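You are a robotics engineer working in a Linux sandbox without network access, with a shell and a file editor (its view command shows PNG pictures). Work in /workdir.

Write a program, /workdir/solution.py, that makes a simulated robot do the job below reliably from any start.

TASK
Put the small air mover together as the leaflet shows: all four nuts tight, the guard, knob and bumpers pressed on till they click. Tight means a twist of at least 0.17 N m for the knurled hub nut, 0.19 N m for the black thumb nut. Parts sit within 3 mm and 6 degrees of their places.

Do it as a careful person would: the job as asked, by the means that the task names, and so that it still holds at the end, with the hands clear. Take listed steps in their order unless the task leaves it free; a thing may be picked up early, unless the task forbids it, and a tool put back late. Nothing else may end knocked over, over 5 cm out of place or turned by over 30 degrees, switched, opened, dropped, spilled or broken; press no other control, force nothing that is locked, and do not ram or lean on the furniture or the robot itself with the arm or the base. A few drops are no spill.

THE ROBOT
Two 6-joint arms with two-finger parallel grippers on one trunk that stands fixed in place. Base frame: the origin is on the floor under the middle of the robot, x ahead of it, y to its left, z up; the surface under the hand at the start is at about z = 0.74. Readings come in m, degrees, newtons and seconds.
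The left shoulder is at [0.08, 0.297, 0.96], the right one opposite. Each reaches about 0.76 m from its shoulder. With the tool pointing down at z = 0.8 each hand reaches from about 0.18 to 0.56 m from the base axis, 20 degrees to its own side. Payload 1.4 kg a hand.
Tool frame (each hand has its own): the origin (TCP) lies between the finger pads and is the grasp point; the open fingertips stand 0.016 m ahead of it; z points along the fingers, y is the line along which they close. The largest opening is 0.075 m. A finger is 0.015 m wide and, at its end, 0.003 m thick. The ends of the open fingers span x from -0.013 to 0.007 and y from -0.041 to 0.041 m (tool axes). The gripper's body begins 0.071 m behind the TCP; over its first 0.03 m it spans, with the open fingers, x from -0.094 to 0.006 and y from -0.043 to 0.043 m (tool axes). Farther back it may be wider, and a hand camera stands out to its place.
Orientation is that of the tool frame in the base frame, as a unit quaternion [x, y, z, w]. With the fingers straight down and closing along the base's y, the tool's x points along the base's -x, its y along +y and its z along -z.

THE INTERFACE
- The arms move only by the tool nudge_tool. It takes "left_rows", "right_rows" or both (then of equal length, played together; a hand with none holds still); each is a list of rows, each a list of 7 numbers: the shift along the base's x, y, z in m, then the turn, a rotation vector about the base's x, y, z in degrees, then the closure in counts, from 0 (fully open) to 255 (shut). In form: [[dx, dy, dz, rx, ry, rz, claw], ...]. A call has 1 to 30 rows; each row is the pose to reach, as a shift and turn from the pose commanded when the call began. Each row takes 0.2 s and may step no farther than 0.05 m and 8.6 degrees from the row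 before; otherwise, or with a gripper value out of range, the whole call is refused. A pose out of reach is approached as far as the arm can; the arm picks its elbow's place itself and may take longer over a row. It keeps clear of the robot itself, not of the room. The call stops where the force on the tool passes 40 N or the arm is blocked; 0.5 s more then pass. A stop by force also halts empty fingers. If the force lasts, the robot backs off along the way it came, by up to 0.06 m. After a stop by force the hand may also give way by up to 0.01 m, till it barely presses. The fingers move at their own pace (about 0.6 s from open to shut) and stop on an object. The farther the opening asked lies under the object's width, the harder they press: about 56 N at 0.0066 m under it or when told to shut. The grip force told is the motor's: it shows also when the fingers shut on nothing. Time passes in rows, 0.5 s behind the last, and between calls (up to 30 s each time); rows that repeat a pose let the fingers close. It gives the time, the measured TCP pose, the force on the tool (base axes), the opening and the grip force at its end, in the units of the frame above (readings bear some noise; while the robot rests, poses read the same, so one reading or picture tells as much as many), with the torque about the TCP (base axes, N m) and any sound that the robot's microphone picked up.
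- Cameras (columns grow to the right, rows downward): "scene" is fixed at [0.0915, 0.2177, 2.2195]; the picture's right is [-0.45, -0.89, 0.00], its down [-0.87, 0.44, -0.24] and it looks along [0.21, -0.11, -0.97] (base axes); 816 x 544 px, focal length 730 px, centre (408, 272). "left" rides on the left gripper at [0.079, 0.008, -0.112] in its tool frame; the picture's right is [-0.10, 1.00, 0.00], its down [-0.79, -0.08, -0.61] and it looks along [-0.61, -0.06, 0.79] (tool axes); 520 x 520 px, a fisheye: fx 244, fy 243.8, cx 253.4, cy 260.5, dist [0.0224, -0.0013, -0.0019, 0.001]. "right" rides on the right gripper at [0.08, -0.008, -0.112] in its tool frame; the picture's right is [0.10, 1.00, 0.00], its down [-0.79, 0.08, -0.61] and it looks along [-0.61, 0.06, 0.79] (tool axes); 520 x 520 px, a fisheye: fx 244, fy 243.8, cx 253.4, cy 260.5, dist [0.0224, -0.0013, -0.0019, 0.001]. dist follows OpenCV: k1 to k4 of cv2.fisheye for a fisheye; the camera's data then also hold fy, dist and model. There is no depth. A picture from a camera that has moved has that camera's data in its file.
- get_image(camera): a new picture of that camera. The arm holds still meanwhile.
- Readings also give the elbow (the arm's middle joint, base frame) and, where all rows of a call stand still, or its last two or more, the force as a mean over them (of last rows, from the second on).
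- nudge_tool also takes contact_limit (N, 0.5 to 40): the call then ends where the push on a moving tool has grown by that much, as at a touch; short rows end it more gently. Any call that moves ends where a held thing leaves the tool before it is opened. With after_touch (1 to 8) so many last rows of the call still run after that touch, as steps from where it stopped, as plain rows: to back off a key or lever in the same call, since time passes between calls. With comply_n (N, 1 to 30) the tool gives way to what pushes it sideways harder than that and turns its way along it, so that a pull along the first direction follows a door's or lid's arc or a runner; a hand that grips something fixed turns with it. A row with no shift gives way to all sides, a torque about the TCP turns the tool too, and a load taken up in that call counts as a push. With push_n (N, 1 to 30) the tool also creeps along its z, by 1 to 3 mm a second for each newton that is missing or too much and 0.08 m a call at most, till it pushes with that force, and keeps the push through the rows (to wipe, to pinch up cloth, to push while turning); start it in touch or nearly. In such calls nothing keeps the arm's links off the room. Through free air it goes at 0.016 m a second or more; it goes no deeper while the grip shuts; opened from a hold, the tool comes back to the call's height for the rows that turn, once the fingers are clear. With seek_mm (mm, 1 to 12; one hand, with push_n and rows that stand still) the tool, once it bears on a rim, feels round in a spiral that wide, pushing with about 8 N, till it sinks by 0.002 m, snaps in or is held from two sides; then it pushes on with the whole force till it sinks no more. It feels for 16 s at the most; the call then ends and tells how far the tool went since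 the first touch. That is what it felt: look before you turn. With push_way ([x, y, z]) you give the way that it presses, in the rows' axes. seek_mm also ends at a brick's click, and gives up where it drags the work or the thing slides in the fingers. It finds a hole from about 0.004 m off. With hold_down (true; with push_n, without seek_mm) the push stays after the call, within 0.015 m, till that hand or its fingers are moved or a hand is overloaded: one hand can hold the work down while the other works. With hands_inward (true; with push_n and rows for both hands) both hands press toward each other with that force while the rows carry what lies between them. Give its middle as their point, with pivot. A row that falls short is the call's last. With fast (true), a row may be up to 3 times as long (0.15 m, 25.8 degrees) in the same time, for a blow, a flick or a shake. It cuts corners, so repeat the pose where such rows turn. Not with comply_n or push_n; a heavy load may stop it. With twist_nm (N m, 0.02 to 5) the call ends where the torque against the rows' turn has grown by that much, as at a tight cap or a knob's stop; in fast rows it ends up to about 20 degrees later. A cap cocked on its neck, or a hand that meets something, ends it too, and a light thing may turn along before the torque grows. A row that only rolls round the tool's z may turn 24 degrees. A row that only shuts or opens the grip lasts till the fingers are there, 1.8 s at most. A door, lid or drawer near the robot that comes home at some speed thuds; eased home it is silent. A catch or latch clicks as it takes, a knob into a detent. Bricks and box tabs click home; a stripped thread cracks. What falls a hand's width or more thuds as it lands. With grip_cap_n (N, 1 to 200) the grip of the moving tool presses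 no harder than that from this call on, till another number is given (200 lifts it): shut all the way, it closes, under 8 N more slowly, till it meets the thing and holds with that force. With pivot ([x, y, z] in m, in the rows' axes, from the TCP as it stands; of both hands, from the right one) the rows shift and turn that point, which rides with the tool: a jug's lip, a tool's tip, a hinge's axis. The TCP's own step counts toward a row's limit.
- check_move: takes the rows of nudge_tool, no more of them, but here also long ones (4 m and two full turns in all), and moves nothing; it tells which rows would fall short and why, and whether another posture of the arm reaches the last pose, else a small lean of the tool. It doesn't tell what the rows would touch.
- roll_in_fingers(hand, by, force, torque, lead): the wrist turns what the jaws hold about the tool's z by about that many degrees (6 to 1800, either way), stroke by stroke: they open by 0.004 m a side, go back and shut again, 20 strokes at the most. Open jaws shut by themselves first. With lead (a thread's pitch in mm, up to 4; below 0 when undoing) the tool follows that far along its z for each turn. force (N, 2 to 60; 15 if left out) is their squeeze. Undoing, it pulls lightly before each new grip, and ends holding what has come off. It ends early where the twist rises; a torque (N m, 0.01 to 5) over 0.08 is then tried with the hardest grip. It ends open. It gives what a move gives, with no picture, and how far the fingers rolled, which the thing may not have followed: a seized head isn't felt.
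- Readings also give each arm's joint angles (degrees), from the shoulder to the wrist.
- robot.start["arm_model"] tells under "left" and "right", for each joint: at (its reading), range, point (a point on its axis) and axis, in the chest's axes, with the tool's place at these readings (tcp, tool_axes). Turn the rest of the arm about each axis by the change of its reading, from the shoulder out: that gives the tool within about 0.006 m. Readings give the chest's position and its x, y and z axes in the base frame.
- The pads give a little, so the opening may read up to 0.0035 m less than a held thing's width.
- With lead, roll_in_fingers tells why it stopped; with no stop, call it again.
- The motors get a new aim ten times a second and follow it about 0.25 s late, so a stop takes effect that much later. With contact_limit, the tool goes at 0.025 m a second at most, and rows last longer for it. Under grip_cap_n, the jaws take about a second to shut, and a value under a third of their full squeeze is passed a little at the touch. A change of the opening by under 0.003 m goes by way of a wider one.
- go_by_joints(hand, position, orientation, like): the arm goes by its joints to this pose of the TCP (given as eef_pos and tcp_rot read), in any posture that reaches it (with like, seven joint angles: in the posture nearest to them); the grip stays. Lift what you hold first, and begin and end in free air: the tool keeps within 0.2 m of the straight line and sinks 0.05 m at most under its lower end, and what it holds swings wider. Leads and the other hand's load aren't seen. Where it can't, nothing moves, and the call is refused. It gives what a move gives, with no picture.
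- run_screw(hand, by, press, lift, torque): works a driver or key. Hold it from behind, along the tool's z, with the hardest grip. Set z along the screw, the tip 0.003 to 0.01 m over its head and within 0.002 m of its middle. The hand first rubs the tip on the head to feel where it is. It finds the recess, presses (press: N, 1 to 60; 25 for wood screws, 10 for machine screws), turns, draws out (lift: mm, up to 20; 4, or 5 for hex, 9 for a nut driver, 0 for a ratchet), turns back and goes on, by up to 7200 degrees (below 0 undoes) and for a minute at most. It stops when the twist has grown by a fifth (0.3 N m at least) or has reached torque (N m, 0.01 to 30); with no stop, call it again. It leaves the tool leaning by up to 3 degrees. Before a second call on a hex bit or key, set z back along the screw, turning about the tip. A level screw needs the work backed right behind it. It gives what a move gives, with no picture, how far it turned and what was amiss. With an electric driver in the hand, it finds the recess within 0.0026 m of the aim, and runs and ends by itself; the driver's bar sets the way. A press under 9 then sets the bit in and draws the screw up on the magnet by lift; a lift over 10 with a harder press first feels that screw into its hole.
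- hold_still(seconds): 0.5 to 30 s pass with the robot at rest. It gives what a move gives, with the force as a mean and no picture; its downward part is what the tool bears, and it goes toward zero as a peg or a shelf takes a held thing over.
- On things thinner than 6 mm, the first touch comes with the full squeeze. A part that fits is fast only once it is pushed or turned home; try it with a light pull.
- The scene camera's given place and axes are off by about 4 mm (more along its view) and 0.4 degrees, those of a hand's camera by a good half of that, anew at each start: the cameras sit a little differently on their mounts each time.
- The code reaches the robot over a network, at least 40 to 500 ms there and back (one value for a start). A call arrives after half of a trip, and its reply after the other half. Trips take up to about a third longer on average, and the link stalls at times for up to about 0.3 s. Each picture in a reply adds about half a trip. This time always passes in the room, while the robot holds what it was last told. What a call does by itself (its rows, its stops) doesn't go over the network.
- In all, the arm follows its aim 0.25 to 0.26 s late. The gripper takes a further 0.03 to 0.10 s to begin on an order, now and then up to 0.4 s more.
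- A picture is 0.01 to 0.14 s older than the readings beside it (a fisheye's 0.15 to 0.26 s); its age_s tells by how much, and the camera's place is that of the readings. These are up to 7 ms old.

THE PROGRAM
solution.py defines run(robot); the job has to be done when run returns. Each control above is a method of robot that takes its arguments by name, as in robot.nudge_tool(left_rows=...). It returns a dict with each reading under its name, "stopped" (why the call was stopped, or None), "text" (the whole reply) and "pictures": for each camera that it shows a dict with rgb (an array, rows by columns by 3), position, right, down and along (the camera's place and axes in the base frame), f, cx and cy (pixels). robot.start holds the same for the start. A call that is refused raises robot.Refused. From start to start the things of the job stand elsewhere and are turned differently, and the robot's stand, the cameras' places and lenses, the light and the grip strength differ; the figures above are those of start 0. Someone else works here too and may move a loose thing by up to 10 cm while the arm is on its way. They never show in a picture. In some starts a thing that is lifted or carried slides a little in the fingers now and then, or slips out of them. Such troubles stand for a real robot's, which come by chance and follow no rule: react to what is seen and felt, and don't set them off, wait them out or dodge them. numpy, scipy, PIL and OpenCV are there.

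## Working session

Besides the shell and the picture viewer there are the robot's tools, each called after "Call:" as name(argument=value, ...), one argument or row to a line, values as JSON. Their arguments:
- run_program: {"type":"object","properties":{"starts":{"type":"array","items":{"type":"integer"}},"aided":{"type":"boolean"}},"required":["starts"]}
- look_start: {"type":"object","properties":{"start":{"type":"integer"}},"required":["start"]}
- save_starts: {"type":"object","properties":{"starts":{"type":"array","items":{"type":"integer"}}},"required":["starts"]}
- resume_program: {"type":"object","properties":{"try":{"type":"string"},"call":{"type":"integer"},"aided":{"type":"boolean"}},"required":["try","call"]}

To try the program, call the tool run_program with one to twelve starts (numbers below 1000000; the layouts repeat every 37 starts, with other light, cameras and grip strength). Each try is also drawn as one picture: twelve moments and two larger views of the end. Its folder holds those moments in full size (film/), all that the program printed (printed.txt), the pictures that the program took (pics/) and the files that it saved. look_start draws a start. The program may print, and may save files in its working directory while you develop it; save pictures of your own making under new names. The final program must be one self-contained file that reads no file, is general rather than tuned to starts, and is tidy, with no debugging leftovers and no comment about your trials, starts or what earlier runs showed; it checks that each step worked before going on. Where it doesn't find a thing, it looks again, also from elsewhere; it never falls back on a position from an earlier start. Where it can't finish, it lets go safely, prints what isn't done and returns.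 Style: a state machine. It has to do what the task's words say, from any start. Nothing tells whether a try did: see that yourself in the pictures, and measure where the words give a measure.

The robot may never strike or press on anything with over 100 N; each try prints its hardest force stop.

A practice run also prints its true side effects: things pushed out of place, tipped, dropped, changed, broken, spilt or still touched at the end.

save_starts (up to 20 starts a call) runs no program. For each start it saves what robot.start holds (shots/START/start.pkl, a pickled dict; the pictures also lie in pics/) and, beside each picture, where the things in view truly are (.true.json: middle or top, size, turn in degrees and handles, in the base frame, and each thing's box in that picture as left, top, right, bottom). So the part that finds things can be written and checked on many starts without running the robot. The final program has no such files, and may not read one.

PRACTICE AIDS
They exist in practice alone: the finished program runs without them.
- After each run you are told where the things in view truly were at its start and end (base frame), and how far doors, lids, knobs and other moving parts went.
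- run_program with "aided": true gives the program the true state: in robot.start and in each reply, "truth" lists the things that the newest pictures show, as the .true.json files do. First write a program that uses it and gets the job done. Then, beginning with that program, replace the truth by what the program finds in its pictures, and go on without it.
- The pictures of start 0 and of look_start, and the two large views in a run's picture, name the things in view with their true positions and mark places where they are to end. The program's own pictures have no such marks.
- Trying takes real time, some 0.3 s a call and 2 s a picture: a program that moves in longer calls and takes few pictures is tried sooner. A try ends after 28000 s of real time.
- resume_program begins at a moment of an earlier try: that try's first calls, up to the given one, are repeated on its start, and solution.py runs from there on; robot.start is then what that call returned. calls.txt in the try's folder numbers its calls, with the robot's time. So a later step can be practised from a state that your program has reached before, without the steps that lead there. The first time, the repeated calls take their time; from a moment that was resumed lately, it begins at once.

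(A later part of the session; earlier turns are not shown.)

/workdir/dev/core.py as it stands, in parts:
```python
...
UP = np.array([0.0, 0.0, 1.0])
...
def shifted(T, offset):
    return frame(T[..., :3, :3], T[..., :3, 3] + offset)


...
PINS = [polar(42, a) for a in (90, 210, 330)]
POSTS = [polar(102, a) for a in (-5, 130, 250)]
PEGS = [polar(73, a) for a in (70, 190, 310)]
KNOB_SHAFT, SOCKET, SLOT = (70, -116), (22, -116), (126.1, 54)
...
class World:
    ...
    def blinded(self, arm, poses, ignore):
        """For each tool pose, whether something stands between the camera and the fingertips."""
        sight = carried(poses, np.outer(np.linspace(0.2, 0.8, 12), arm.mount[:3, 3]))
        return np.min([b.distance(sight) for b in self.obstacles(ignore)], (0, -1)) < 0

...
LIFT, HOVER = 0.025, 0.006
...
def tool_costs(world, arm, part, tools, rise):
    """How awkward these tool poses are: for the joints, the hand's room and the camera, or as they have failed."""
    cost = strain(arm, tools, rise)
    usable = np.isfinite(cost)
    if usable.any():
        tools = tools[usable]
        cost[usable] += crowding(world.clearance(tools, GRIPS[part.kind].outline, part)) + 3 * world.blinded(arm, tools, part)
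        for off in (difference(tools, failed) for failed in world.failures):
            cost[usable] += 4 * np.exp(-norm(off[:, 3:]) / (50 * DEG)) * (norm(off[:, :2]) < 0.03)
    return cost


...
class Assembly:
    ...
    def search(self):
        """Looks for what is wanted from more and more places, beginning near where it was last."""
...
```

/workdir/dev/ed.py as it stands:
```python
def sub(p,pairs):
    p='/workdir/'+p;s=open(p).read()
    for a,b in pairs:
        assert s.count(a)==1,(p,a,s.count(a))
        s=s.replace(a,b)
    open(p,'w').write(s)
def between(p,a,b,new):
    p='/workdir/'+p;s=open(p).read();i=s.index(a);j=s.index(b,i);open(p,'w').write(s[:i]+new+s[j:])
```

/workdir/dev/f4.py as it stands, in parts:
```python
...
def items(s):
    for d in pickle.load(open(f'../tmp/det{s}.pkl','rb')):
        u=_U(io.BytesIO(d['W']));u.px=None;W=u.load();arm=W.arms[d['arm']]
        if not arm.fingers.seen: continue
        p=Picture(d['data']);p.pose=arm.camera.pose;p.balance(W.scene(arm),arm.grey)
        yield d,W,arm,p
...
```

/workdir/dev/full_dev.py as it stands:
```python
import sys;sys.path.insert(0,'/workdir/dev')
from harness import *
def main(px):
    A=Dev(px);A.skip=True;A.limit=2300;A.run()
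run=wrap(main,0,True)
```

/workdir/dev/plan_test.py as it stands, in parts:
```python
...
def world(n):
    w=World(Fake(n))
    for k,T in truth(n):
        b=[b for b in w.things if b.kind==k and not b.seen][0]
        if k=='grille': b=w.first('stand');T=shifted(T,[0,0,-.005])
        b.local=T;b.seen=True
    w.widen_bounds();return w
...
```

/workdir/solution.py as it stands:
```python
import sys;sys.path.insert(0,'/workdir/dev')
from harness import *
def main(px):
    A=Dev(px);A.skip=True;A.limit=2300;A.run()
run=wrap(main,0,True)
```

```bash
cd /workdir/dev; export OMP_NUM_THREADS=1 OPENBLAS_NUM_THREADS=1; cat > /tmp/e2.py <<'E'
from ed import *
sub('src/g_plan.py',[
("GRIPS[part.kind].outline, part)) + 3 * world.blinded(arm, tools, part)\n",
 "GRIPS[part.kind].outline, part))\n        cost[usable] += 3 * world.blinded(arm, shifted(tools, (rise - LIFT + HOVER) * UP), part)\n")])
E
PYTHONPATH=. python /tmp/e2.py; python build.py;  timeout 280 python plan_test.py 13 9 14 6 8 10 2>&1 | cut -c1-420; cp core.py core_new.py; cat ../src_v6/[a-z]_*.py > core.py; echo OLD; timeout 280 python plan_test.py 13 9 14 6 8 10 2>&1 | cut -c1-420; python build.py
```

```text
9 cpu4/11 low>l20/1.1 [0.50,0.00,-90->0.44,0.00,-60] mou:l20/4.0 mou:l10/3.0 mou:l20/3.7 mot:r10/0.6 imp:r30/4.0 hub:r10/1.6 (l10:180) kno>l52/10.6 kno:r0/2.1 cap:r20/1.7 gri:r30/3.3 upp:l20/2.6 nut:l38/7.2 (r10:200) nut:l10/1.2 (l10:200) nut:l10/1.0 (l0:200) bum:l20/4.5 gua:r20/0.9
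13 cpu10/18 mou>l10/4.5 bum>l10/3.9 bum>l20/4.9 low>r20/0.8 [0.51,-0.12,-89->0.45,-0.02,-29] mou:l20/4.4 mou:l10/3.1 mot:r10/0.5 imp:r30/3.8 hub:r10/1.3 (r10:190) kno:l30/6.2 cap:r30/3.5 gri:r38/6.9 upp:l20/1.6 nut>r52/13.5 nut:r20/1.8 (r30:130) nut:l10/0.9 (l0:200) nut:l20/1.6 (r0:190) bum>l0/7.9 bum:l20/3.7 bum:l10/2.6 gua:r10/0.8
14 cpu3/10 nut>l0/4.0 low>r20/0.6 [0.47,-0.09,-90->0.41,-0.01,-75] mou:l10/3.3 mou>r52/10.8 mou:r10/3.1 mou:l0/3.7 mot:r10/0.3 imp:r30/4.0 hub:r10/1.2 (r10:190) kno:l0/3.1 cap:r0/0.7 gri:r30/3.0 upp>l38/6.9 upp:l20/1.4 nut:r10/0.8 (r0:200) nut:l20/2.5 (l10:200) nut:r30/3.9 (r0:190) bum:l20/3.3 gua:r10/0.5
6 cpu1/6 low>r30/1.9 [0.57,-0.01,-93->0.47,-0.04,-48] mou:l20/3.9 mou:l10/3.3 mou:l38/9.3 mot:r10/0.6 imp:r30/3.9 hub:r10/1.4 (r10:190) kno:r10/2.6 cap:r10/0.7 gri:r38/7.8 upp:l20/2.0 nut>l45/9.2 nut:r20/1.6 (r20:160) nut:l20/1.6 (l10:200) nut:l20/1.6 (r0:190) bum:l30/6.2 gua:r20/1.2
8 cpu5/15 kno>r0/4.4 bum>l0/3.8 low>r20/0.8 [0.53,-0.10,-90->0.43,-0.00,-45] mou:l20/3.8 mou:l0/3.0 mou:l20/3.7 mot:r10/0.4 imp:r30/3.7 hub:r10/1.2 (l10:190) kno:r0/2.2 cap>r59/9.3 cap:r10/0.8 gri:r38/6.6 upp:l10/3.5 nut>l52/9.0 nut:r10/1.4 (r10:200) nut:l10/0.9 (l0:200) nut>l38/7.4 nut:l10/1.0 (l0:190) bum:l30/5.1 gua:r10/0.7
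10 cpu9/20 hub>r10/4.9 nut>r0/4.7 low>r30/2.3 [0.67,-0.14,178->0.51,-0.12,-167] mou:r20/3.8 mou>l0/8.3 mou:r20/3.9 mou:l30/6.6 mot:r10/0.6 imp:r30/3.7 hub:r10/1.4 (r10:200) kno:l30/5.7 cap:r10/1.3 gri:r45/12.9 upp:l38/7.6 nut:r10/0.9 (r0:190) nut>l0/7.7 nut:r30/3.6 (r30:110) nut:l30/3.7 (r30:110) bum>l10/7.7 bum:r20/3.4 gua:r20/1.0
OLD
9 cpu7/17 low>l20/1.1 [0.50,0.00,-90->0.44,0.00,-60] mou:l20/4.0 mou:l10/3.0 mou:l20/3.7 mot:r10/0.6 imp:r30/4.0 hub:r10/1.6 (l10:180) kno>l52/10.6 kno:r0/2.1 cap:r20/1.7 gri:r30/3.3 upp:l20/2.6 nut:l38/7.2 (r10:200) nut:l10/1.2 (l10:200) nut:l10/1.0 (l0:200) bum:l20/4.5 gua:r20/0.9
13 cpu13/24 mou>l10/4.4 nut>r45/8.6 low>r20/0.9 [0.51,-0.12,-89->0.45,-0.07,-29] mou:l20/3.9 mou:l10/3.4 mot:r10/0.4 imp:r30/3.8 hub:r10/1.2 (r10:200) kno:r30/5.9 cap:r30/3.5 gri:r38/6.8 upp:l20/2.3 nut>l0/6.0 nut:r20/1.8 (r20:130) nut:l10/1.0 (l10:170) nut:l20/2.1 (r0:190) bum:l30/7.9 bum:r0/3.5 gua:r10/0.4
14 cpu4/13 nut>l0/4.0 low>r20/0.6 [0.47,-0.09,-90->0.41,-0.01,-75] mou:l10/3.3 mou>r52/10.8 mou:r10/3.1 mou:l10/3.2 mot:r10/0.3 imp:r30/4.0 hub:r10/1.2 (r10:190) kno:l0/3.1 cap:r0/0.7 gri:r30/3.0 upp>l38/6.9 upp:l20/1.4 nut:r10/0.8 (r0:200) nut:l20/2.5 (l10:200) nut:r30/3.9 (r0:190) bum:l20/3.3 gua:r10/0.5
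6 cpu1/8 low>r30/1.9 [0.57,-0.01,-93->0.47,-0.04,-48] mou:l20/3.9 mou:l10/3.3 mou:l38/9.3 mot:r10/0.6 imp:r30/3.9 hub:r10/1.4 (r10:190) kno:r10/2.6 cap:r10/0.7 gri:r38/7.8 upp:l20/2.0 nut>l45/9.2 nut:r20/1.6 (r20:160) nut:l20/1.6 (l10:200) nut:l20/1.6 (r0:190) bum:l30/6.2 gua:r20/1.2
8 cpu4/11 kno>r0/4.4 bum>l0/3.8 low>r20/0.8 [0.53,-0.10,-90->0.43,-0.00,-45] mou:l20/3.8 mou:l0/3.0 mou:l20/3.7 mot:r10/0.4 imp:r30/3.7 hub:r10/1.2 (l10:190) kno:r0/2.2 cap>r59/9.3 cap:r10/0.8 gri:r38/6.6 upp:l10/3.5 nut>l52/9.0 nut:r10/1.4 (r10:200) nut:l10/0.9 (l0:200) nut>l38/7.4 nut:l10/1.0 (l0:190) bum:l30/5.1 gua:r10/0.7
10 cpu7/14 hub>r10/4.9 nut>r0/4.7 low>r30/2.3 [0.67,-0.14,178->0.51,-0.12,-167] mou:r20/3.8 mou>l0/8.3 mou:r20/3.9 mou:l30/6.5 mot:r10/0.6 imp:r30/3.7 hub:r10/1.4 (r10:200) kno:l30/5.7 cap:r10/1.3 gri:r45/12.9 upp:l38/7.6 nut:r10/0.9 (r0:190) nut>l0/7.7 nut:r30/3.6 (r30:110) nut:l30/3.7 (r30:110) bum>l10/7.7 bum:r20/3.4 gua:r20/1.0
```

```bash
cd /workdir; cp dev/full_dev.py solution.py; cp -r src src_v7; df -h /workdir | tail -1; du -sh runs
```

```text
/dev/vda        252G   12G   70G  15% /
8.9G	runs
```

Call:
run_program(
  starts=[9,14,16,13,5,6,38,39,45,47,55,56],
  aided=true,
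)

```text
start 9: the program ran to its end; ended at 1427 s after 779 calls; force stops 0; side effects: none; picture: runs/019_start9/film.png
truly, at the start (base frame, m): lower fan shell middle [0.478, -0.022, 0.792], turned -90.0 degrees; rubber motor mount middle [0.344, 0.374, 0.747], turned -18.0 degrees; rubber motor mount middle [0.416, 0.131, 0.747], turned 55.0 degrees; rubber motor mount middle [0.36, 0.53, 0.747], turned 110.0 degrees; fan motor middle [0.47, -0.215, 0.771], turned 104.0 degrees; white impeller middle [0.648, -0.257, 0.754], turned -82.0 degrees; green capacitor middle [0.577, -0.425, 0.763], turned 43.0 degrees; snout grille middle [0.635, -0.385, 0.784], turned -90.0 degrees; upper fan shell middle [0.643, 0.343, 0.771], turned -86.0 degrees; knurled hub nut middle [0.528, -0.325, 0.747], turned 96.0 degrees; inlet guard middle [0.419, -0.459, 0.753], turned -122.0 degrees; yellow speed knob middle [0.707, 0.117, 0.749], turned -86.0 degrees; black thumb nut middle [0.46, 0.556, 0.748], turned -139.0 degrees; black thumb nut middle [0.535, 0.164, 0.748], turned -64.0 degrees; black thumb nut middle [0.63, 0.072, 0.748], turned -12.0 degrees; rubber bumper middle [0.389, 0.179, 0.749], turned 78.0 degrees
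truly, at the end (base frame, m): lower fan shell middle [0.436, -0.024, 0.792], turned -60.0 degrees; fan motor middle [0.446, -0.003, 0.792], turned 179.0 degrees; white impeller middle [0.446, 0.008, 0.803], turned -24.0 degrees; green capacitor middle [0.356, -0.069, 0.779], turned 144.0 degrees; snout grille middle [0.555, -0.075, 0.786], turned -60.0 degrees; upper fan shell middle [0.449, -0.015, 0.815], turned -60.0 degrees; knurled hub nut middle [0.446, 0.008, 0.819], turned 55.0 degrees; inlet guard middle [0.446, 0.009, 0.853], turned -56.0 degrees; yellow speed knob middle [0.38, -0.111, 0.783], turned -60.0 degrees; black thumb nut middle [0.345, -0.009, 0.839], turned 111.0 degrees; black thumb nut middle [0.489, -0.085, 0.839], turned -39.0 degrees; rubber bumper middle [0.518, 0.021, 0.841], turned 88.0 degrees; rubber bumper middle [0.399, 0.065, 0.841], turned -166.0 degrees; rubber bumper middle [0.421, -0.06, 0.841], turned 75.0 degrees
The air mover is assembled.
@ 778-779 t1421+6 cpu0 guard FINISH 
END calls 779 real 3593 cpu 247

start 14: the program ran to its end; ended at 1621 s after 753 calls; force stops 0; side effects: none; picture: runs/019_start14/film.png
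truly, at the start (base frame, m): lower fan shell middle [0.442, -0.11, 0.792], turned -90.0 degrees; rubber motor mount middle [0.435, 0.14, 0.747], turned 144.0 degrees; rubber motor mount middle [0.676, -0.042, 0.747], turned 154.0 degrees; rubber motor mount middle [0.3, 0.385, 0.747], turned -143.0 degrees; fan motor middle [0.371, -0.315, 0.771], turned 118.0 degrees; white impeller middle [0.651, -0.306, 0.754], turned -174.0 degrees; green capacitor middle [0.324, -0.408, 0.763], turned 155.0 degrees; snout grille middle [0.585, -0.485, 0.784], turned -90.0 degrees; upper fan shell middle [0.677, 0.263, 0.771], turned -163.0 degrees; knurled hub nut middle [0.461, -0.263, 0.747], turned -164.0 degrees; inlet guard middle [0.468, -0.571, 0.753], turned -170.0 degrees; yellow speed knob middle [0.338, 0.202, 0.749], turned 106.0 degrees; black thumb nut middle [0.295, -0.202, 0.748], turned 175.0 degrees; black thumb nut middle [0.616, -0.105, 0.748], turned -103.0 degrees; black thumb nut middle [0.351, 0.064, 0.748], turned 86.0 degrees; rubber bumper middle [0.317, 0.292, 0.749], turned -117.0 degrees
truly, at the end (base frame, m): lower fan shell middle [0.407, -0.048, 0.792], turned -75.0 degrees; green capacitor middle [0.318, -0.072, 0.779], turned -150.0 degrees; snout grille middle [0.509, -0.127, 0.786], turned -74.0 degrees; upper fan shell middle [0.421, -0.044, 0.815], turned -74.0 degrees; inlet guard middle [0.424, -0.02, 0.853], turned -95.0 degrees; yellow speed knob middle [0.331, -0.118, 0.783], turned -76.0 degrees; black thumb nut middle [0.442, -0.12, 0.839], turned -32.0 degrees; black thumb nut middle [0.481, 0.064, 0.839], turned 68.0 degrees; rubber bumper middle [0.392, 0.046, 0.841], turned -172.0 degrees; rubber bumper middle [0.383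, -0.08, 0.841], turned -90.0 degrees; rubber bumper middle [0.497, -0.025, 0.841], turned 63.0 degrees
The air mover is assembled.
@ 752-753 t1614+6 cpu0 guard FINISH 
END calls 753 real 3897 cpu 247

start 16: the program ran to its end; ended at 1416 s after 780 calls; force stops 0; side effects: none; picture: runs/019_start16/film.png
truly, at the start (base frame, m): lower fan shell middle [0.518, -0.012, 0.792], turned 4.0 degrees; rubber motor mount middle [0.294, 0.093, 0.747], turned 179.0 degrees; rubber motor mount middle [0.48, 0.23, 0.747], turned -129.0 degrees; rubber motor mount middle [0.435, 0.372, 0.747], turned -110.0 degrees; fan motor middle [0.377, -0.292, 0.771], turned 118.0 degrees; white impeller middle [0.566, -0.233, 0.754], turned -71.0 degrees; green capacitor middle [0.68, -0.39, 0.763], turned -130.0 degrees; snout grille middle [0.585, -0.385, 0.784], turned -90.0 degrees; upper fan shell middle [0.661, 0.4, 0.771], turned 132.0 degrees; knurled hub nut middle [0.329, -0.189, 0.747], turned -87.0 degrees; inlet guard middle [0.469, -0.439, 0.753], turned -18.0 degrees; yellow speed knob middle [0.538, 0.151, 0.749], turned 119.0 degrees; black thumb nut middle [0.37, 0.259, 0.748], turned -173.0 degrees; black thumb nut middle [0.315, -0.063, 0.748], turned -115.0 degrees; black thumb nut middle [0.357, 0.14, 0.748], turned -3.0 degrees; rubber bumper middle [0.419, 0.144, 0.749], turned -90.0 degrees
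truly, at the end (base frame, m): lower fan shell middle [0.396, -0.031, 0.792], turned -55.0 degrees; fan motor middle [0.404, -0.01, 0.792], turned -176.0 degrees; white impeller middle [0.403, 0.001, 0.803], turned -76.0 degrees; green capacitor middle [0.321, -0.084, 0.779], turned -69.0 degrees; snout grille middle [0.52, -0.072, 0.786], turned -55.0 degrees; upper fan shell middle [0.41, -0.023, 0.815], turned -55.0 degrees; knurled hub nut middle [0.403, 0.001, 0.819], turned -45.0 degrees; inlet guard middle [0.404, 0.0, 0.853], turned 46.0 degrees; yellow speed knob middle [0.349, -0.123, 0.783], turned -59.0 degrees; black thumb nut middle [0.305, -0.026, 0.839], turned 125.0 degrees; black thumb nut middle [0.454, -0.087, 0.839], turned 155.0 degrees; rubber bumper middle [0.474, 0.019, 0.841], turned -166.0 degrees; rubber bumper middle [0.385, -0.07, 0.841], turned 106.0 degrees; rubber bumper middle [0.352, 0.052, 0.841], turned 108.0 degrees
The air mover is assembled.
@ 779-780 t1410+6 cpu0 guard FINISH 
END calls 780 real 3434 cpu 250

start 13: the program ran to its end; ended at 1419 s after 751 calls; force stops 0; side effects: none; picture: runs/019_start13/film.png
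truly, at the start (base frame, m): lower fan shell middle [0.482, -0.138, 0.792], turned -89.0 degrees; rubber motor mount middle [0.438, 0.041, 0.747], turned 60.0 degrees; rubber motor mount middle [0.383, 0.295, 0.747], turned 87.0 degrees; fan motor middle [0.409, -0.335, 0.771], turned -20.0 degrees; white impeller middle [0.639, -0.37, 0.754], turned -81.0 degrees; green capacitor middle [0.565, -0.56, 0.763], turned 161.0 degrees; snout grille middle [0.635, -0.485, 0.784], turned -90.0 degrees; upper fan shell middle [0.576, 0.187, 0.771], turned -90.0 degrees; knurled hub nut middle [0.4, -0.446, 0.747], turned -121.0 degrees; inlet guard middle [0.495, -0.472, 0.753], turned -90.0 degrees; yellow speed knob middle [0.422, 0.172, 0.749], turned -66.0 degrees; black thumb nut middle [0.434, 0.234, 0.748], turned 99.0 degrees; black thumb nut middle [0.41, 0.349, 0.748], turned 56.0 degrees; black thumb nut middle [0.669, -0.033, 0.748], turned 6.0 degrees; rubber bumper middle [0.381, 0.04, 0.749], turned -69.0 degrees; rubber bumper middle [0.542, 0.044, 0.749], turned -60.0 degrees
truly, at the end (base frame, m): lower fan shell middle [0.448, -0.152, 0.792], turned -29.0 degrees; white impeller middle [0.44, -0.12, 0.803], turned -49.0 degrees; green capacitor middle [0.403, -0.232, 0.779], turned -148.0 degrees; snout grille middle [0.577, -0.135, 0.786], turned -29.0 degrees; upper fan shell middle [0.456, -0.139, 0.815], turned -29.0 degrees; knurled hub nut middle [0.44, -0.12, 0.819], turned -95.0 degrees; inlet guard middle [0.441, -0.12, 0.853], turned -43.0 degrees; yellow speed knob middle [0.445, -0.255, 0.783], turned -30.0 degrees; black thumb nut middle [0.421, -0.02, 0.839], turned 53.0 degrees; black thumb nut middle [0.363, -0.187, 0.839],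 turned -50.0 degrees; black thumb nut middle [0.525, -0.177, 0.839], turned -96.0 degrees; rubber bumper middle [0.496, -0.072, 0.841], turned -50.0 degrees; rubber bumper middle [0.372, -0.096, 0.841], turned -69.0 degrees; rubber bumper middle [0.455, -0.192, 0.841], turned 112.0 degrees
The air mover is assembled.
@ 750-751 t1413+6 cpu0 guard FINISH 
END calls 751 real 3621 cpu 261

start 5: the program ran to its end; ended at 1474 s after 804 calls; force stops 0; side effects: none; picture: runs/019_start5/film.png
truly, at the start (base frame, m): lower fan shell middle [0.401, -0.023, 0.792], turned -90.0 degrees; rubber motor mount middle [0.467, 0.482, 0.747], turned -13.0 degrees; rubber motor mount middle [0.315, 0.123, 0.747], turned 64.0 degrees; rubber motor mount middle [0.357, 0.467, 0.747], turned -64.0 degrees; fan motor middle [0.327, -0.222, 0.771], turned -52.0 degrees; white impeller middle [0.537, -0.223, 0.754], turned -85.0 degrees; green capacitor middle [0.402, -0.501, 0.763], turned -47.0 degrees; snout grille middle [0.535, -0.385, 0.784], turned -90.0 degrees; upper fan shell middle [0.476, 0.287, 0.771], turned -90.0 degrees; knurled hub nut middle [0.253, -0.125, 0.747], turned -106.0 degrees; inlet guard middle [0.41, -0.401, 0.753], turned -95.0 degrees; yellow speed knob middle [0.304, 0.333, 0.749], turned -45.0 degrees; black thumb nut middle [0.416, 0.136, 0.748], turned 155.0 degrees; black thumb nut middle [0.588, 0.011, 0.748], turned 70.0 degrees; black thumb nut middle [0.582, 0.133, 0.748], turned -5.0 degrees; rubber bumper middle [0.383, 0.531, 0.749], turned 103.0 degrees
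truly, at the end (base frame, m): lower fan shell middle [0.4, -0.022, 0.792], turned -88.0 degrees; fan motor middle [0.433, 0.001, 0.792], turned -89.0 degrees; white impeller middle [0.423, 0.0, 0.803], turned -44.0 degrees; green capacitor middle [0.308, -0.025, 0.779], turned -11.0 degrees; snout grille middle [0.48, -0.124, 0.786], turned -88.0 degrees; upper fan shell middle [0.415, -0.023, 0.815], turned -88.0 degrees; knurled hub nut middle [0.423, 0.001, 0.819], turned -90.0 degrees; inlet guard middle [0.423, 0.0, 0.853], turned -38.0 degrees; yellow speed knob middle [0.309, -0.072, 0.783], turned -89.0 degrees; black thumb nut middle [0.326, 0.033, 0.839], turned -51.0 degrees; black thumb nut middle [0.417, -0.101, 0.839], turned 73.0 degrees; black thumb nut middle [0.499, 0.068, 0.839], turned -115.0 degrees; rubber bumper middle [0.369, -0.049, 0.841], turned -61.0 degrees; rubber bumper middle [0.409, 0.071, 0.841], turned -89.0 degrees; rubber bumper middle [0.493, -0.023, 0.841], turned 85.0 degrees
The air mover is assembled.
@ 803-804 t1468+6 cpu0 guard FINISH 
END calls 804 real 3811 cpu 274

start 6: the program ran to its end; ended at 1370 s after 728 calls; force stops 0; side effects: none; picture: runs/019_start6/film.png
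truly, at the start (base frame, m): lower fan shell middle [0.544, -0.032, 0.792], turned -93.0 degrees; rubber motor mount middle [0.526, 0.438, 0.747], turned -19.0 degrees; rubber motor mount middle [0.65, 0.466, 0.747], turned 143.0 degrees; rubber motor mount middle [0.465, 0.512, 0.747], turned -80.0 degrees; fan motor middle [0.484, -0.245, 0.771], turned 8.0 degrees; white impeller middle [0.645, -0.254, 0.754], turned -110.0 degrees; green capacitor middle [0.401, -0.387, 0.763], turned -18.0 degrees; snout grille middle [0.685, -0.385, 0.784], turned -90.0 degrees; upper fan shell middle [0.62, 0.28, 0.771], turned -86.0 degrees; knurled hub nut middle [0.462, -0.362, 0.747], turned -149.0 degrees; inlet guard middle [0.562, -0.486, 0.753], turned 81.0 degrees; yellow speed knob middle [0.388, 0.067, 0.749], turned 54.0 degrees; black thumb nut middle [0.41, 0.41, 0.748], turned -56.0 degrees; black thumb nut middle [0.598, 0.124, 0.748], turned 30.0 degrees; black thumb nut middle [0.44, 0.137, 0.748], turned -113.0 degrees; rubber bumper middle [0.395, 0.281, 0.749], turned -163.0 degrees
truly, at the end (base frame, m): lower fan shell middle [0.464, -0.062, 0.792], turned -45.0 degrees; fan motor middle [0.455, -0.026, 0.792], turned 74.0 degrees; white impeller middle [0.465, -0.029, 0.803], turned -109.0 degrees; green capacitor middle [0.399, -0.127, 0.779], turned 43.0 degrees; upper fan shell middle [0.475, -0.051, 0.815], turned -45.0 degrees; knurled hub nut middle [0.465, -0.029, 0.819], turned -137.0 degrees; inlet guard middle [0.465, -0.029, 0.853], turned 131.0 degrees; yellow speed knob middle [0.433, -0.161, 0.783], turned -43.0 degrees; black thumb nut middle [0.373, -0.073, 0.839], turned -176.0 degrees; black thumb nut middle [0.531, -0.107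, 0.839], turned -117.0 degrees; black thumb nut middle [0.474, 0.072, 0.839], turned -113.0 degrees; rubber bumper middle [0.531, 0.002, 0.841], turned -154.0 degrees; rubber bumper middle [0.459, -0.102, 0.841], turned -165.0 degrees; rubber bumper middle [0.405, 0.012, 0.841], turned -114.0 degrees
The air mover is assembled.
@ 727-728 t1363+6 cpu0 guard FINISH 
END calls 728 real 3468 cpu 225

start 38: the program ran to its end; ended at 1384 s after 689 calls; force stops 0; side effects: none; picture: runs/019_start38/film.png
truly, at the start (base frame, m): lower fan shell middle [0.385, -0.078, 0.792], turned -89.0 degrees; rubber motor mount middle [0.308, 0.101, 0.747], turned -76.0 degrees; rubber motor mount middle [0.271, 0.29, 0.747], turned -141.0 degrees; rubber motor mount middle [0.353, 0.097, 0.747], turned -170.0 degrees; fan motor middle [0.307, -0.321, 0.771], turned -140.0 degrees; white impeller middle [0.521, -0.322, 0.754], turned -103.0 degrees; green capacitor middle [0.352, -0.43, 0.763], turned 79.0 degrees; snout grille middle [0.535, -0.435, 0.784], turned -90.0 degrees; upper fan shell middle [0.476, 0.237, 0.771], turned -90.0 degrees; knurled hub nut middle [0.403, -0.288, 0.747], turned -176.0 degrees; inlet guard middle [0.392, -0.547, 0.753], turned -70.0 degrees; yellow speed knob middle [0.541, 0.059, 0.749], turned -60.0 degrees; black thumb nut middle [0.3, 0.181, 0.748], turned -179.0 degrees; black thumb nut middle [0.593, 0.074, 0.748], turned 66.0 degrees; black thumb nut middle [0.437, 0.084, 0.748], turned -37.0 degrees; rubber bumper middle [0.243, 0.154, 0.749], turned -41.0 degrees
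truly, at the end (base frame, m): lower fan shell middle [0.385, -0.078, 0.792], turned -89.0 degrees; fan motor middle [0.419, -0.055, 0.792], turned -90.0 degrees; white impeller middle [0.408, -0.055, 0.803], turned -82.0 degrees; green capacitor middle [0.293, -0.08, 0.779], turned 106.0 degrees; snout grille middle [0.465, -0.179, 0.786], turned -88.0 degrees; upper fan shell middle [0.4, -0.079, 0.815], turned -89.0 degrees; knurled hub nut middle [0.409, -0.055, 0.819], turned -171.0 degrees; inlet guard middle [0.409, -0.056, 0.853], turned 7.0 degrees; yellow speed knob middle [0.294, -0.128, 0.783], turned -88.0 degrees; black thumb nut middle [0.312, -0.022, 0.839], turned 139.0 degrees; black thumb nut middle [0.402, -0.157, 0.839], turned -111.0 degrees; rubber bumper middle [0.394, 0.016, 0.841], turned -50.0 degrees; rubber bumper middle [0.354, -0.104, 0.841], turned 92.0 degrees; rubber bumper middle [0.478, -0.079, 0.841], turned -153.0 degrees
The air mover is assembled.
@ 688-689 t1377+6 cpu0 guard FINISH 
END calls 689 real 3579 cpu 212

start 39: the program ran to its end; ended at 1629 s after 848 calls; force stops 0; side effects: none; picture: runs/019_start39/film.png
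truly, at the start (base frame, m): lower fan shell middle [0.574, -0.033, 0.792], turned 177.0 degrees; rubber motor mount middle [0.379, 0.4, 0.747], turned 134.0 degrees; rubber motor mount middle [0.481, 0.368, 0.747], turned 123.0 degrees; rubber motor mount middle [0.436, 0.113, 0.747], turned -180.0 degrees; fan motor middle [0.409, -0.299, 0.771], turned 176.0 degrees; white impeller middle [0.581, -0.266, 0.754], turned -17.0 degrees; green capacitor middle [0.567, -0.475, 0.763], turned 1.0 degrees; snout grille middle [0.635, -0.435, 0.784], turned -90.0 degrees; upper fan shell middle [0.582, 0.222, 0.771], turned -92.0 degrees; knurled hub nut middle [0.337, -0.09, 0.747], turned -179.0 degrees; inlet guard middle [0.467, -0.457, 0.753], turned -179.0 degrees; yellow speed knob middle [0.392, 0.205, 0.749], turned 92.0 degrees; black thumb nut middle [0.414, -0.087, 0.748], turned -70.0 degrees; black thumb nut middle [0.425, 0.282, 0.748], turned 129.0 degrees; black thumb nut middle [0.39, 0.045, 0.748], turned 64.0 degrees; rubber bumper middle [0.435, 0.409, 0.749], turned -52.0 degrees
truly, at the end (base frame, m): lower fan shell middle [0.454, -0.015, 0.792], turned 95.0 degrees; fan motor middle [0.438, -0.049, 0.792], turned -146.0 degrees; white impeller middle [0.432, -0.04, 0.803], turned 4.0 degrees; green capacitor middle [0.546, -0.008, 0.779], turned 72.0 degrees; upper fan shell middle [0.439, -0.017, 0.815], turned 94.0 degrees; knurled hub nut middle [0.432, -0.04, 0.819], turned 139.0 degrees; inlet guard middle [0.432, -0.04, 0.853], turned -127.0 degrees; yellow speed knob middle [0.541, 0.04, 0.783], turned 95.0 degrees; black thumb nut middle [0.36, -0.112, 0.839], turned -38.0 degrees; black thumb nut middle [0.53, -0.066, 0.839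], turned 41.0 degrees; black thumb nut middle [0.432, 0.062, 0.839], turned -48.0 degrees; rubber bumper middle [0.484, 0.011, 0.841], turned -52.0 degrees; rubber bumper middle [0.361, -0.02, 0.841], turned -111.0 degrees; rubber bumper middle [0.45, -0.111, 0.841], turned 163.0 degrees
The air mover is assembled.
@ 847-848 t1623+6 cpu0 guard FINISH 
END calls 848 real 4019 cpu 248

start 45: the program ran to its end; ended at 1447 s after 772 calls; force stops 0; side effects: none; picture: runs/019_start45/film.png
truly, at the start (base frame, m): lower fan shell middle [0.501, -0.123, 0.792], turned -90.0 degrees; rubber motor mount middle [0.566, 0.165, 0.747], turned -114.0 degrees; rubber motor mount middle [0.406, 0.204, 0.747], turned 12.0 degrees; rubber motor mount middle [0.411, 0.38, 0.747], turned -118.0 degrees; fan motor middle [0.465, -0.353, 0.771], turned -50.0 degrees; white impeller middle [0.632, -0.328, 0.754], turned 92.0 degrees; green capacitor middle [0.754, -0.434, 0.763], turned 176.0 degrees; snout grille middle [0.635, -0.485, 0.784], turned -90.0 degrees; upper fan shell middle [0.647, 0.327, 0.771], turned 91.0 degrees; knurled hub nut middle [0.349, -0.275, 0.747], turned 154.0 degrees; inlet guard middle [0.492, -0.515, 0.753], turned 51.0 degrees; yellow speed knob middle [0.346, -0.098, 0.749], turned 12.0 degrees; black thumb nut middle [0.502, 0.234, 0.748], turned 136.0 degrees; black thumb nut middle [0.675, 0.155, 0.748], turned 171.0 degrees; black thumb nut middle [0.581, 0.035, 0.748], turned -132.0 degrees; rubber bumper middle [0.381, 0.027, 0.749], turned -48.0 degrees
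truly, at the end (base frame, m): lower fan shell middle [0.433, -0.033, 0.792], turned -46.0 degrees; white impeller middle [0.435, 0.0, 0.803], turned 150.0 degrees; green capacitor middle [0.367, -0.096, 0.779], turned -163.0 degrees; snout grille middle [0.561, -0.053, 0.786], turned -46.0 degrees; upper fan shell middle [0.444, -0.023, 0.815], turned -46.0 degrees; knurled hub nut middle [0.434, 0.0, 0.819], turned 114.0 degrees; inlet guard middle [0.434, 0.0, 0.853], turned 120.0 degrees; yellow speed knob middle [0.4, -0.131, 0.783], turned -46.0 degrees; black thumb nut middle [0.445, 0.102, 0.839], turned 79.0 degrees; black thumb nut middle [0.341, -0.041, 0.839], turned 122.0 degrees; black thumb nut middle [0.499, -0.079, 0.839], turned -151.0 degrees; rubber bumper middle [0.375, 0.042, 0.841], turned -68.0 degrees; rubber bumper middle [0.427, -0.073, 0.841], turned 20.0 degrees
The air mover is assembled.
@ 771-772 t1441+6 cpu0 guard FINISH 
END calls 772 real 3483 cpu 239

start 47: the program ran to its end; ended at 1832 s after 837 calls; force stops 0; side effects: none; picture: runs/019_start47/film.png
truly, at the start (base frame, m): lower fan shell middle [0.645, -0.118, 0.792], turned 178.0 degrees; rubber motor mount middle [0.461, 0.35, 0.747], turned -100.0 degrees; rubber motor mount middle [0.655, 0.366, 0.747], turned 138.0 degrees; rubber motor mount middle [0.44, 0.061, 0.747], turned 72.0 degrees; fan motor middle [0.487, -0.318, 0.771], turned 86.0 degrees; white impeller middle [0.631, -0.351, 0.754], turned -179.0 degrees; green capacitor middle [0.519, -0.424, 0.763], turned -64.0 degrees; snout grille middle [0.685, -0.435, 0.784], turned -90.0 degrees; upper fan shell middle [0.673, 0.21, 0.771], turned -173.0 degrees; knurled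 hub nut middle [0.48, -0.103, 0.747], turned 96.0 degrees; inlet guard middle [0.476, -0.563, 0.753], turned -80.0 degrees; yellow speed knob middle [0.582, 0.052, 0.749], turned -175.0 degrees; black thumb nut middle [0.467, 0.267, 0.748], turned -176.0 degrees; black thumb nut middle [0.397, -0.1, 0.748], turned -125.0 degrees; black thumb nut middle [0.441, 0.447, 0.748], turned -133.0 degrees; rubber bumper middle [0.502, 0.446, 0.749], turned 50.0 degrees
truly, at the end (base frame, m): lower fan shell middle [0.485, -0.101, 0.792], turned -169.0 degrees; white impeller middle [0.512, -0.121, 0.803], turned -174.0 degrees; green capacitor middle [0.468, -0.011, 0.779], turned 27.0 degrees; snout grille middle [0.397, -0.197, 0.786], turned 11.0 degrees; upper fan shell middle [0.488, -0.116, 0.815], turned -169.0 degrees; knurled hub nut middle [0.511, -0.121, 0.819], turned 49.0 degrees; inlet guard middle [0.511, -0.12, 0.853], turned -23.0 degrees; yellow speed knob middle [0.42, -0.02, 0.783], turned -171.0 degrees; black thumb nut middle [0.591, -0.185, 0.839], turned 129.0 degrees; black thumb nut middle [0.41, -0.131, 0.839], turned -171.0 degrees; black thumb nut middle [0.527, -0.02, 0.839], turned 49.0 degrees; rubber bumper middle [0.455, -0.074, 0.841], turned -24.0 degrees; rubber bumper middle [0.579, -0.094, 0.841], turned -40.0 degrees; rubber bumper middle [0.5, -0.193, 0.841], turned -154.0 degrees
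The air mover is assembled.
@ 836-837 t1825+6 cpu0 guard FINISH 
END calls 837 real 4571 cpu 226

start 55: the program ran to its end; ended at 1468 s after 803 calls; force stops 0; side effects: none; picture: runs/019_start55/film.png
truly, at the start (base frame, m): lower fan shell middle [0.555, -0.122, 0.792], turned -89.0 degrees; rubber motor mount middle [0.468, 0.057, 0.747], turned -171.0 degrees; rubber motor mount middle [0.553, 0.328, 0.747], turned 163.0 degrees; rubber motor mount middle [0.424, 0.071, 0.747], turned -161.0 degrees; fan motor middle [0.441, -0.306, 0.771], turned -75.0 degrees; white impeller middle [0.627, -0.335, 0.754], turned -95.0 degrees; green capacitor middle [0.587, -0.491, 0.763], turned -105.0 degrees; snout grille middle [0.685, -0.485, 0.784], turned -90.0 degrees; upper fan shell middle [0.667, 0.158, 0.771], turned -101.0 degrees; knurled hub nut middle [0.524, -0.419, 0.747], turned -62.0 degrees; inlet guard middle [0.48, -0.562, 0.753], turned 87.0 degrees; yellow speed knob middle [0.491, 0.365, 0.749], turned 40.0 degrees; black thumb nut middle [0.472, 0.266, 0.748], turned 180.0 degrees; black thumb nut middle [0.396, 0.013, 0.748], turned 157.0 degrees; black thumb nut middle [0.379, -0.093, 0.748], turned 147.0 degrees; rubber bumper middle [0.381, 0.243, 0.749], turned -74.0 degrees
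truly, at the end (base frame, m): lower fan shell middle [0.464, -0.122, 0.792], turned -43.0 degrees; white impeller middle [0.464, -0.09, 0.803], turned -82.0 degrees; green capacitor middle [0.4, -0.189, 0.779], turned -43.0 degrees; upper fan shell middle [0.475, -0.112, 0.815], turned -43.0 degrees; inlet guard middle [0.464, -0.09, 0.853], turned 145.0 degrees; yellow speed knob middle [0.435, -0.222, 0.783], turned -43.0 degrees; black thumb nut middle [0.47, 0.012, 0.839], turned 110.0 degrees; black thumb nut middle [0.532, -0.166, 0.839], turned 141.0 degrees; black thumb nut middle [0.373, -0.135, 0.839], turned 122.0 degrees; rubber bumper middle [0.46, -0.163, 0.841], turned -62.0 degrees; rubber bumper middle [0.403, -0.05, 0.841], turned 24.0 degrees; rubber bumper middle [0.529, -0.057, 0.841], turned -88.0 degrees
The air mover is assembled.
@ 802-803 t1463+6 cpu0 guard FINISH 
END calls 803 real 3579 cpu 260

start 56: the program ran to its end; ended at 1486 s after 835 calls; force stops 0; side effects: none; picture: runs/019_start56/film.png
truly, at the start (base frame, m): lower fan shell middle [0.593, 0.077, 0.792], turned -10.0 degrees; rubber motor mount middle [0.447, 0.513, 0.747], turned -33.0 degrees; rubber motor mount middle [0.679, 0.504, 0.747], turned 93.0 degrees; rubber motor mount middle [0.46, 0.369, 0.747], turned -139.0 degrees; fan motor middle [0.517, -0.178, 0.771], turned 96.0 degrees; white impeller middle [0.672, -0.16, 0.754], turned 100.0 degrees; green capacitor middle [0.537, -0.458, 0.763], turned -79.0 degrees; snout grille middle [0.685, -0.335, 0.784], turned -90.0 degrees; upper fan shell middle [0.641, 0.352, 0.771], turned -93.0 degrees; knurled hub nut middle [0.422, -0.245, 0.747], turned 84.0 degrees; inlet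 guard middle [0.511, -0.345, 0.753], turned -102.0 degrees; yellow speed knob middle [0.396, 0.425, 0.749], turned 134.0 degrees; black thumb nut middle [0.412, 0.337, 0.748], turned -46.0 degrees; black thumb nut middle [0.491, 0.457, 0.748], turned -107.0 degrees; black thumb nut middle [0.43, 0.077, 0.748], turned -179.0 degrees; rubber bumper middle [0.589, 0.558, 0.749], turned -27.0 degrees
truly, at the end (base frame, m): lower fan shell middle [0.495, 0.146, 0.792], turned -46.0 degrees; white impeller middle [0.497, 0.179, 0.803], turned 118.0 degrees; green capacitor middle [0.428, 0.082, 0.779], turned -14.0 degrees; snout grille middle [0.622, 0.125, 0.786], turned -46.0 degrees; upper fan shell middle [0.505, 0.156, 0.815], turned -46.0 degrees; knurled hub nut middle [0.496, 0.179, 0.819], turned 123.0 degrees; inlet guard middle [0.496, 0.179, 0.853], turned -37.0 degrees; yellow speed knob middle [0.461, 0.048, 0.783], turned -47.0 degrees; black thumb nut middle [0.507, 0.28, 0.839], turned -85.0 degrees; black thumb nut middle [0.403, 0.137, 0.839], turned 126.0 degrees; black thumb nut middle [0.56, 0.099, 0.839], turned 137.0 degrees; rubber bumper middle [0.488, 0.106, 0.841], turned -128.0 degrees; rubber bumper middle [0.563, 0.208, 0.841], turned -61.0 degrees; rubber bumper middle [0.437, 0.222, 0.841], turned 109.0 degrees
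The air mover is assembled.
@ 834-835 t1481+5 cpu0 guard FINISH 
END calls 835 real 3704 cpu 249
```

```bash
cd /workdir/dev; grep -l SKIP ../runs/019_start*/out.txt; for d in ../runs/019_start*; do echo "== $d"; grep -v '^ *#\|^@\|^END\|^The air' $d/out.txt | cut -c1-160; done; python ins.py 019 | cut -c1-200
```

```text
== ../runs/019_start13
impeller, carry: the right arm was stopped on its way
== ../runs/019_start14
== ../runs/019_start16
== ../runs/019_start38
== ../runs/019_start39
== ../runs/019_start45
== ../runs/019_start47
== ../runs/019_start5
nut, insert: the part does not go home on its seat
== ../runs/019_start55
hub nut, insert: the part does not go home on its seat
== ../runs/019_start56
== ../runs/019_start6
== ../runs/019_start9
nut, insert: the part does not go home on its seat
bumper down 16 / 16   bumper flat 7 / 8   | Fz ok [ 0.7  2.6  3.8 17.2] bad [20.7 20.7 20.7 20.7]
capacitor down 11 / 11   capacitor flat 1 / 1   | Fz ok [1.2 1.8 2.2 2.5] bad [0. 0. 0. 0.]
grille down 5 / 7   grille flat 5 / 5   | Fz ok [0.6 1.4 2.4 3.2] bad [ 9.1  9.8 12.6 14.5]
guard down 1 / 1   guard flat 1 / 1   | Fz ok [3.1 5.4 7.2 7.6] bad [0. 0. 0. 0.]
hub nut down 0 / 0   hub nut flat 4 / 13   | Fz ok [1.1 3.6 6.4 7. ] bad [ 0.5  2.1  9.6 14.3]
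impeller down 7 / 7   impeller flat 5 / 5   | Fz ok [0.6 1.7 2.4 2.6] bad [0. 0. 0. 0.]
knob down 10 / 10   knob flat 2 / 2   | Fz ok [0.8 2.1 3.1 4. ] bad [0. 0. 0. 0.]
motor down 6 / 6   motor flat 6 / 6   | Fz ok [-3.2 -1.   1.6  2. ] bad [0. 0. 0. 0.]
mount down 25 / 25   mount flat 10 / 11   | Fz ok [-0.1  2.   2.7  2.8] bad [11.4 11.5 12.  12.7]
nut down 1 / 2   nut flat 30 / 36   | Fz ok [-0.4  2.3  6.9  8.9] bad [ 1.5  1.8  6.2 12.9]
upper down 11 / 11   upper flat 1 / 1   | Fz ok [-4.4 -0.4  0.3  1.7] bad [0. 0. 0. 0.]
```

```bash
cd /workdir/dev; python - <<'E'
import glob,re,collections,numpy as np
from core import *
tgt={'mount':(PINS,7),'motor':([O],21),'impeller':([O],49),'hub nut':([O],72),'knob':([KNOB_SHAFT],34),'capacitor':([SOCKET],16),'grille':([SLOT],7),'upper':([O],44),'nut':(POSTS,92),'bumper':(PEGS,92),'guard':([O],99)}
R=collections.defaultdict(list);tries=collections.defaultdict(list)
for d in sorted(glob.glob('../runs/019_start*')):
    n=collections.Counter()
    for l in open(d+'/out.txt'):
        m=re.match(r'@ \S+ \S+ \S+ (.*?) ([A-Z]+)( BAD)? (.*)',l)
        if not m: continue
        k,st=m[1],m[2]
        if st=='INSERT': n[k]+=1
        t=re.search(r'TRUE \[(.*?)\] yaw (\S+) tilt (\S+)',l)
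        if t and (st=='SCREW' or k not in('nut','hub nut')):
            p=np.array(t[1].split(),float);e=min(np.hypot(*(p[:2]-c)) for c in tgt[k][0])
            if p[2]>3: R[k].append((e,p[2]-tgt[k][1],float(t[2]),float(t[3])))
    for k in n: tries[k].append(n[k])
for k,v in R.items():
    v=np.array(v);print(k,len(v),'xy max %.1f z %.1f..%.1f tilt max %.0f'%(v[:,0].max(),v[:,1].min(),v[:,1].max(),v[:,3].max()), v[:,2] if k in('knob',) else '', 'inserts',tries[k])
E
```

```text
mount 36 xy max 1.7 z 0.0..0.0 tilt max 0  inserts [3, 7, 5, 3, 6, 7, 6, 3, 4, 6, 3, 3]
motor 12 xy max 1.5 z 0.0..0.0 tilt max 0  inserts [1, 1, 1, 1, 1, 1, 1, 1, 1, 2, 1, 1]
impeller 12 xy max 1.2 z 0.0..0.0 tilt max 0  inserts [1, 1, 1, 1, 1, 1, 1, 1, 1, 2, 1, 1]
hub nut 12 xy max 0.9 z 0.0..0.0 tilt max 0  inserts [1, 2, 2, 1, 2, 2, 2, 3, 5, 2, 2, 2]
knob 12 xy max 1.3 z 0.0..0.0 tilt max 0 [-2. -2. -4. -0.  0.  0. -2. -1.  1. -1.  1. -0.] inserts [1, 1, 1, 1, 1, 1, 1, 1, 2, 1, 1, 2]
capacitor 12 xy max 1.0 z 0.0..0.0 tilt max 0  inserts [1, 1, 2, 1, 1, 2, 1, 1, 1, 1, 1, 1]
grille 12 xy max 1.7 z 0.0..0.0 tilt max 0  inserts [1, 1, 1, 1, 3, 1, 1, 1, 1, 1, 1, 2]
upper 12 xy max 1.7 z 0.0..0.0 tilt max 0  inserts [1, 2, 2, 1, 1, 1, 1, 1, 2, 1, 1, 1]
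nut 36 xy max 1.8 z 0.0..0.0 tilt max 0  inserts [4, 3, 3, 3, 3, 5, 4, 13, 3, 3, 6, 9]
bumper 28 xy max 1.9 z 0.0..0.0 tilt max 0  inserts [4, 5, 5, 4, 4, 3, 4, 3, 5, 5, 3, 3]
guard 12 xy max 1.7 z 0.0..0.0 tilt max 0  inserts [1, 1, 1, 1, 1, 1, 1, 1, 1, 2, 1, 1]
```

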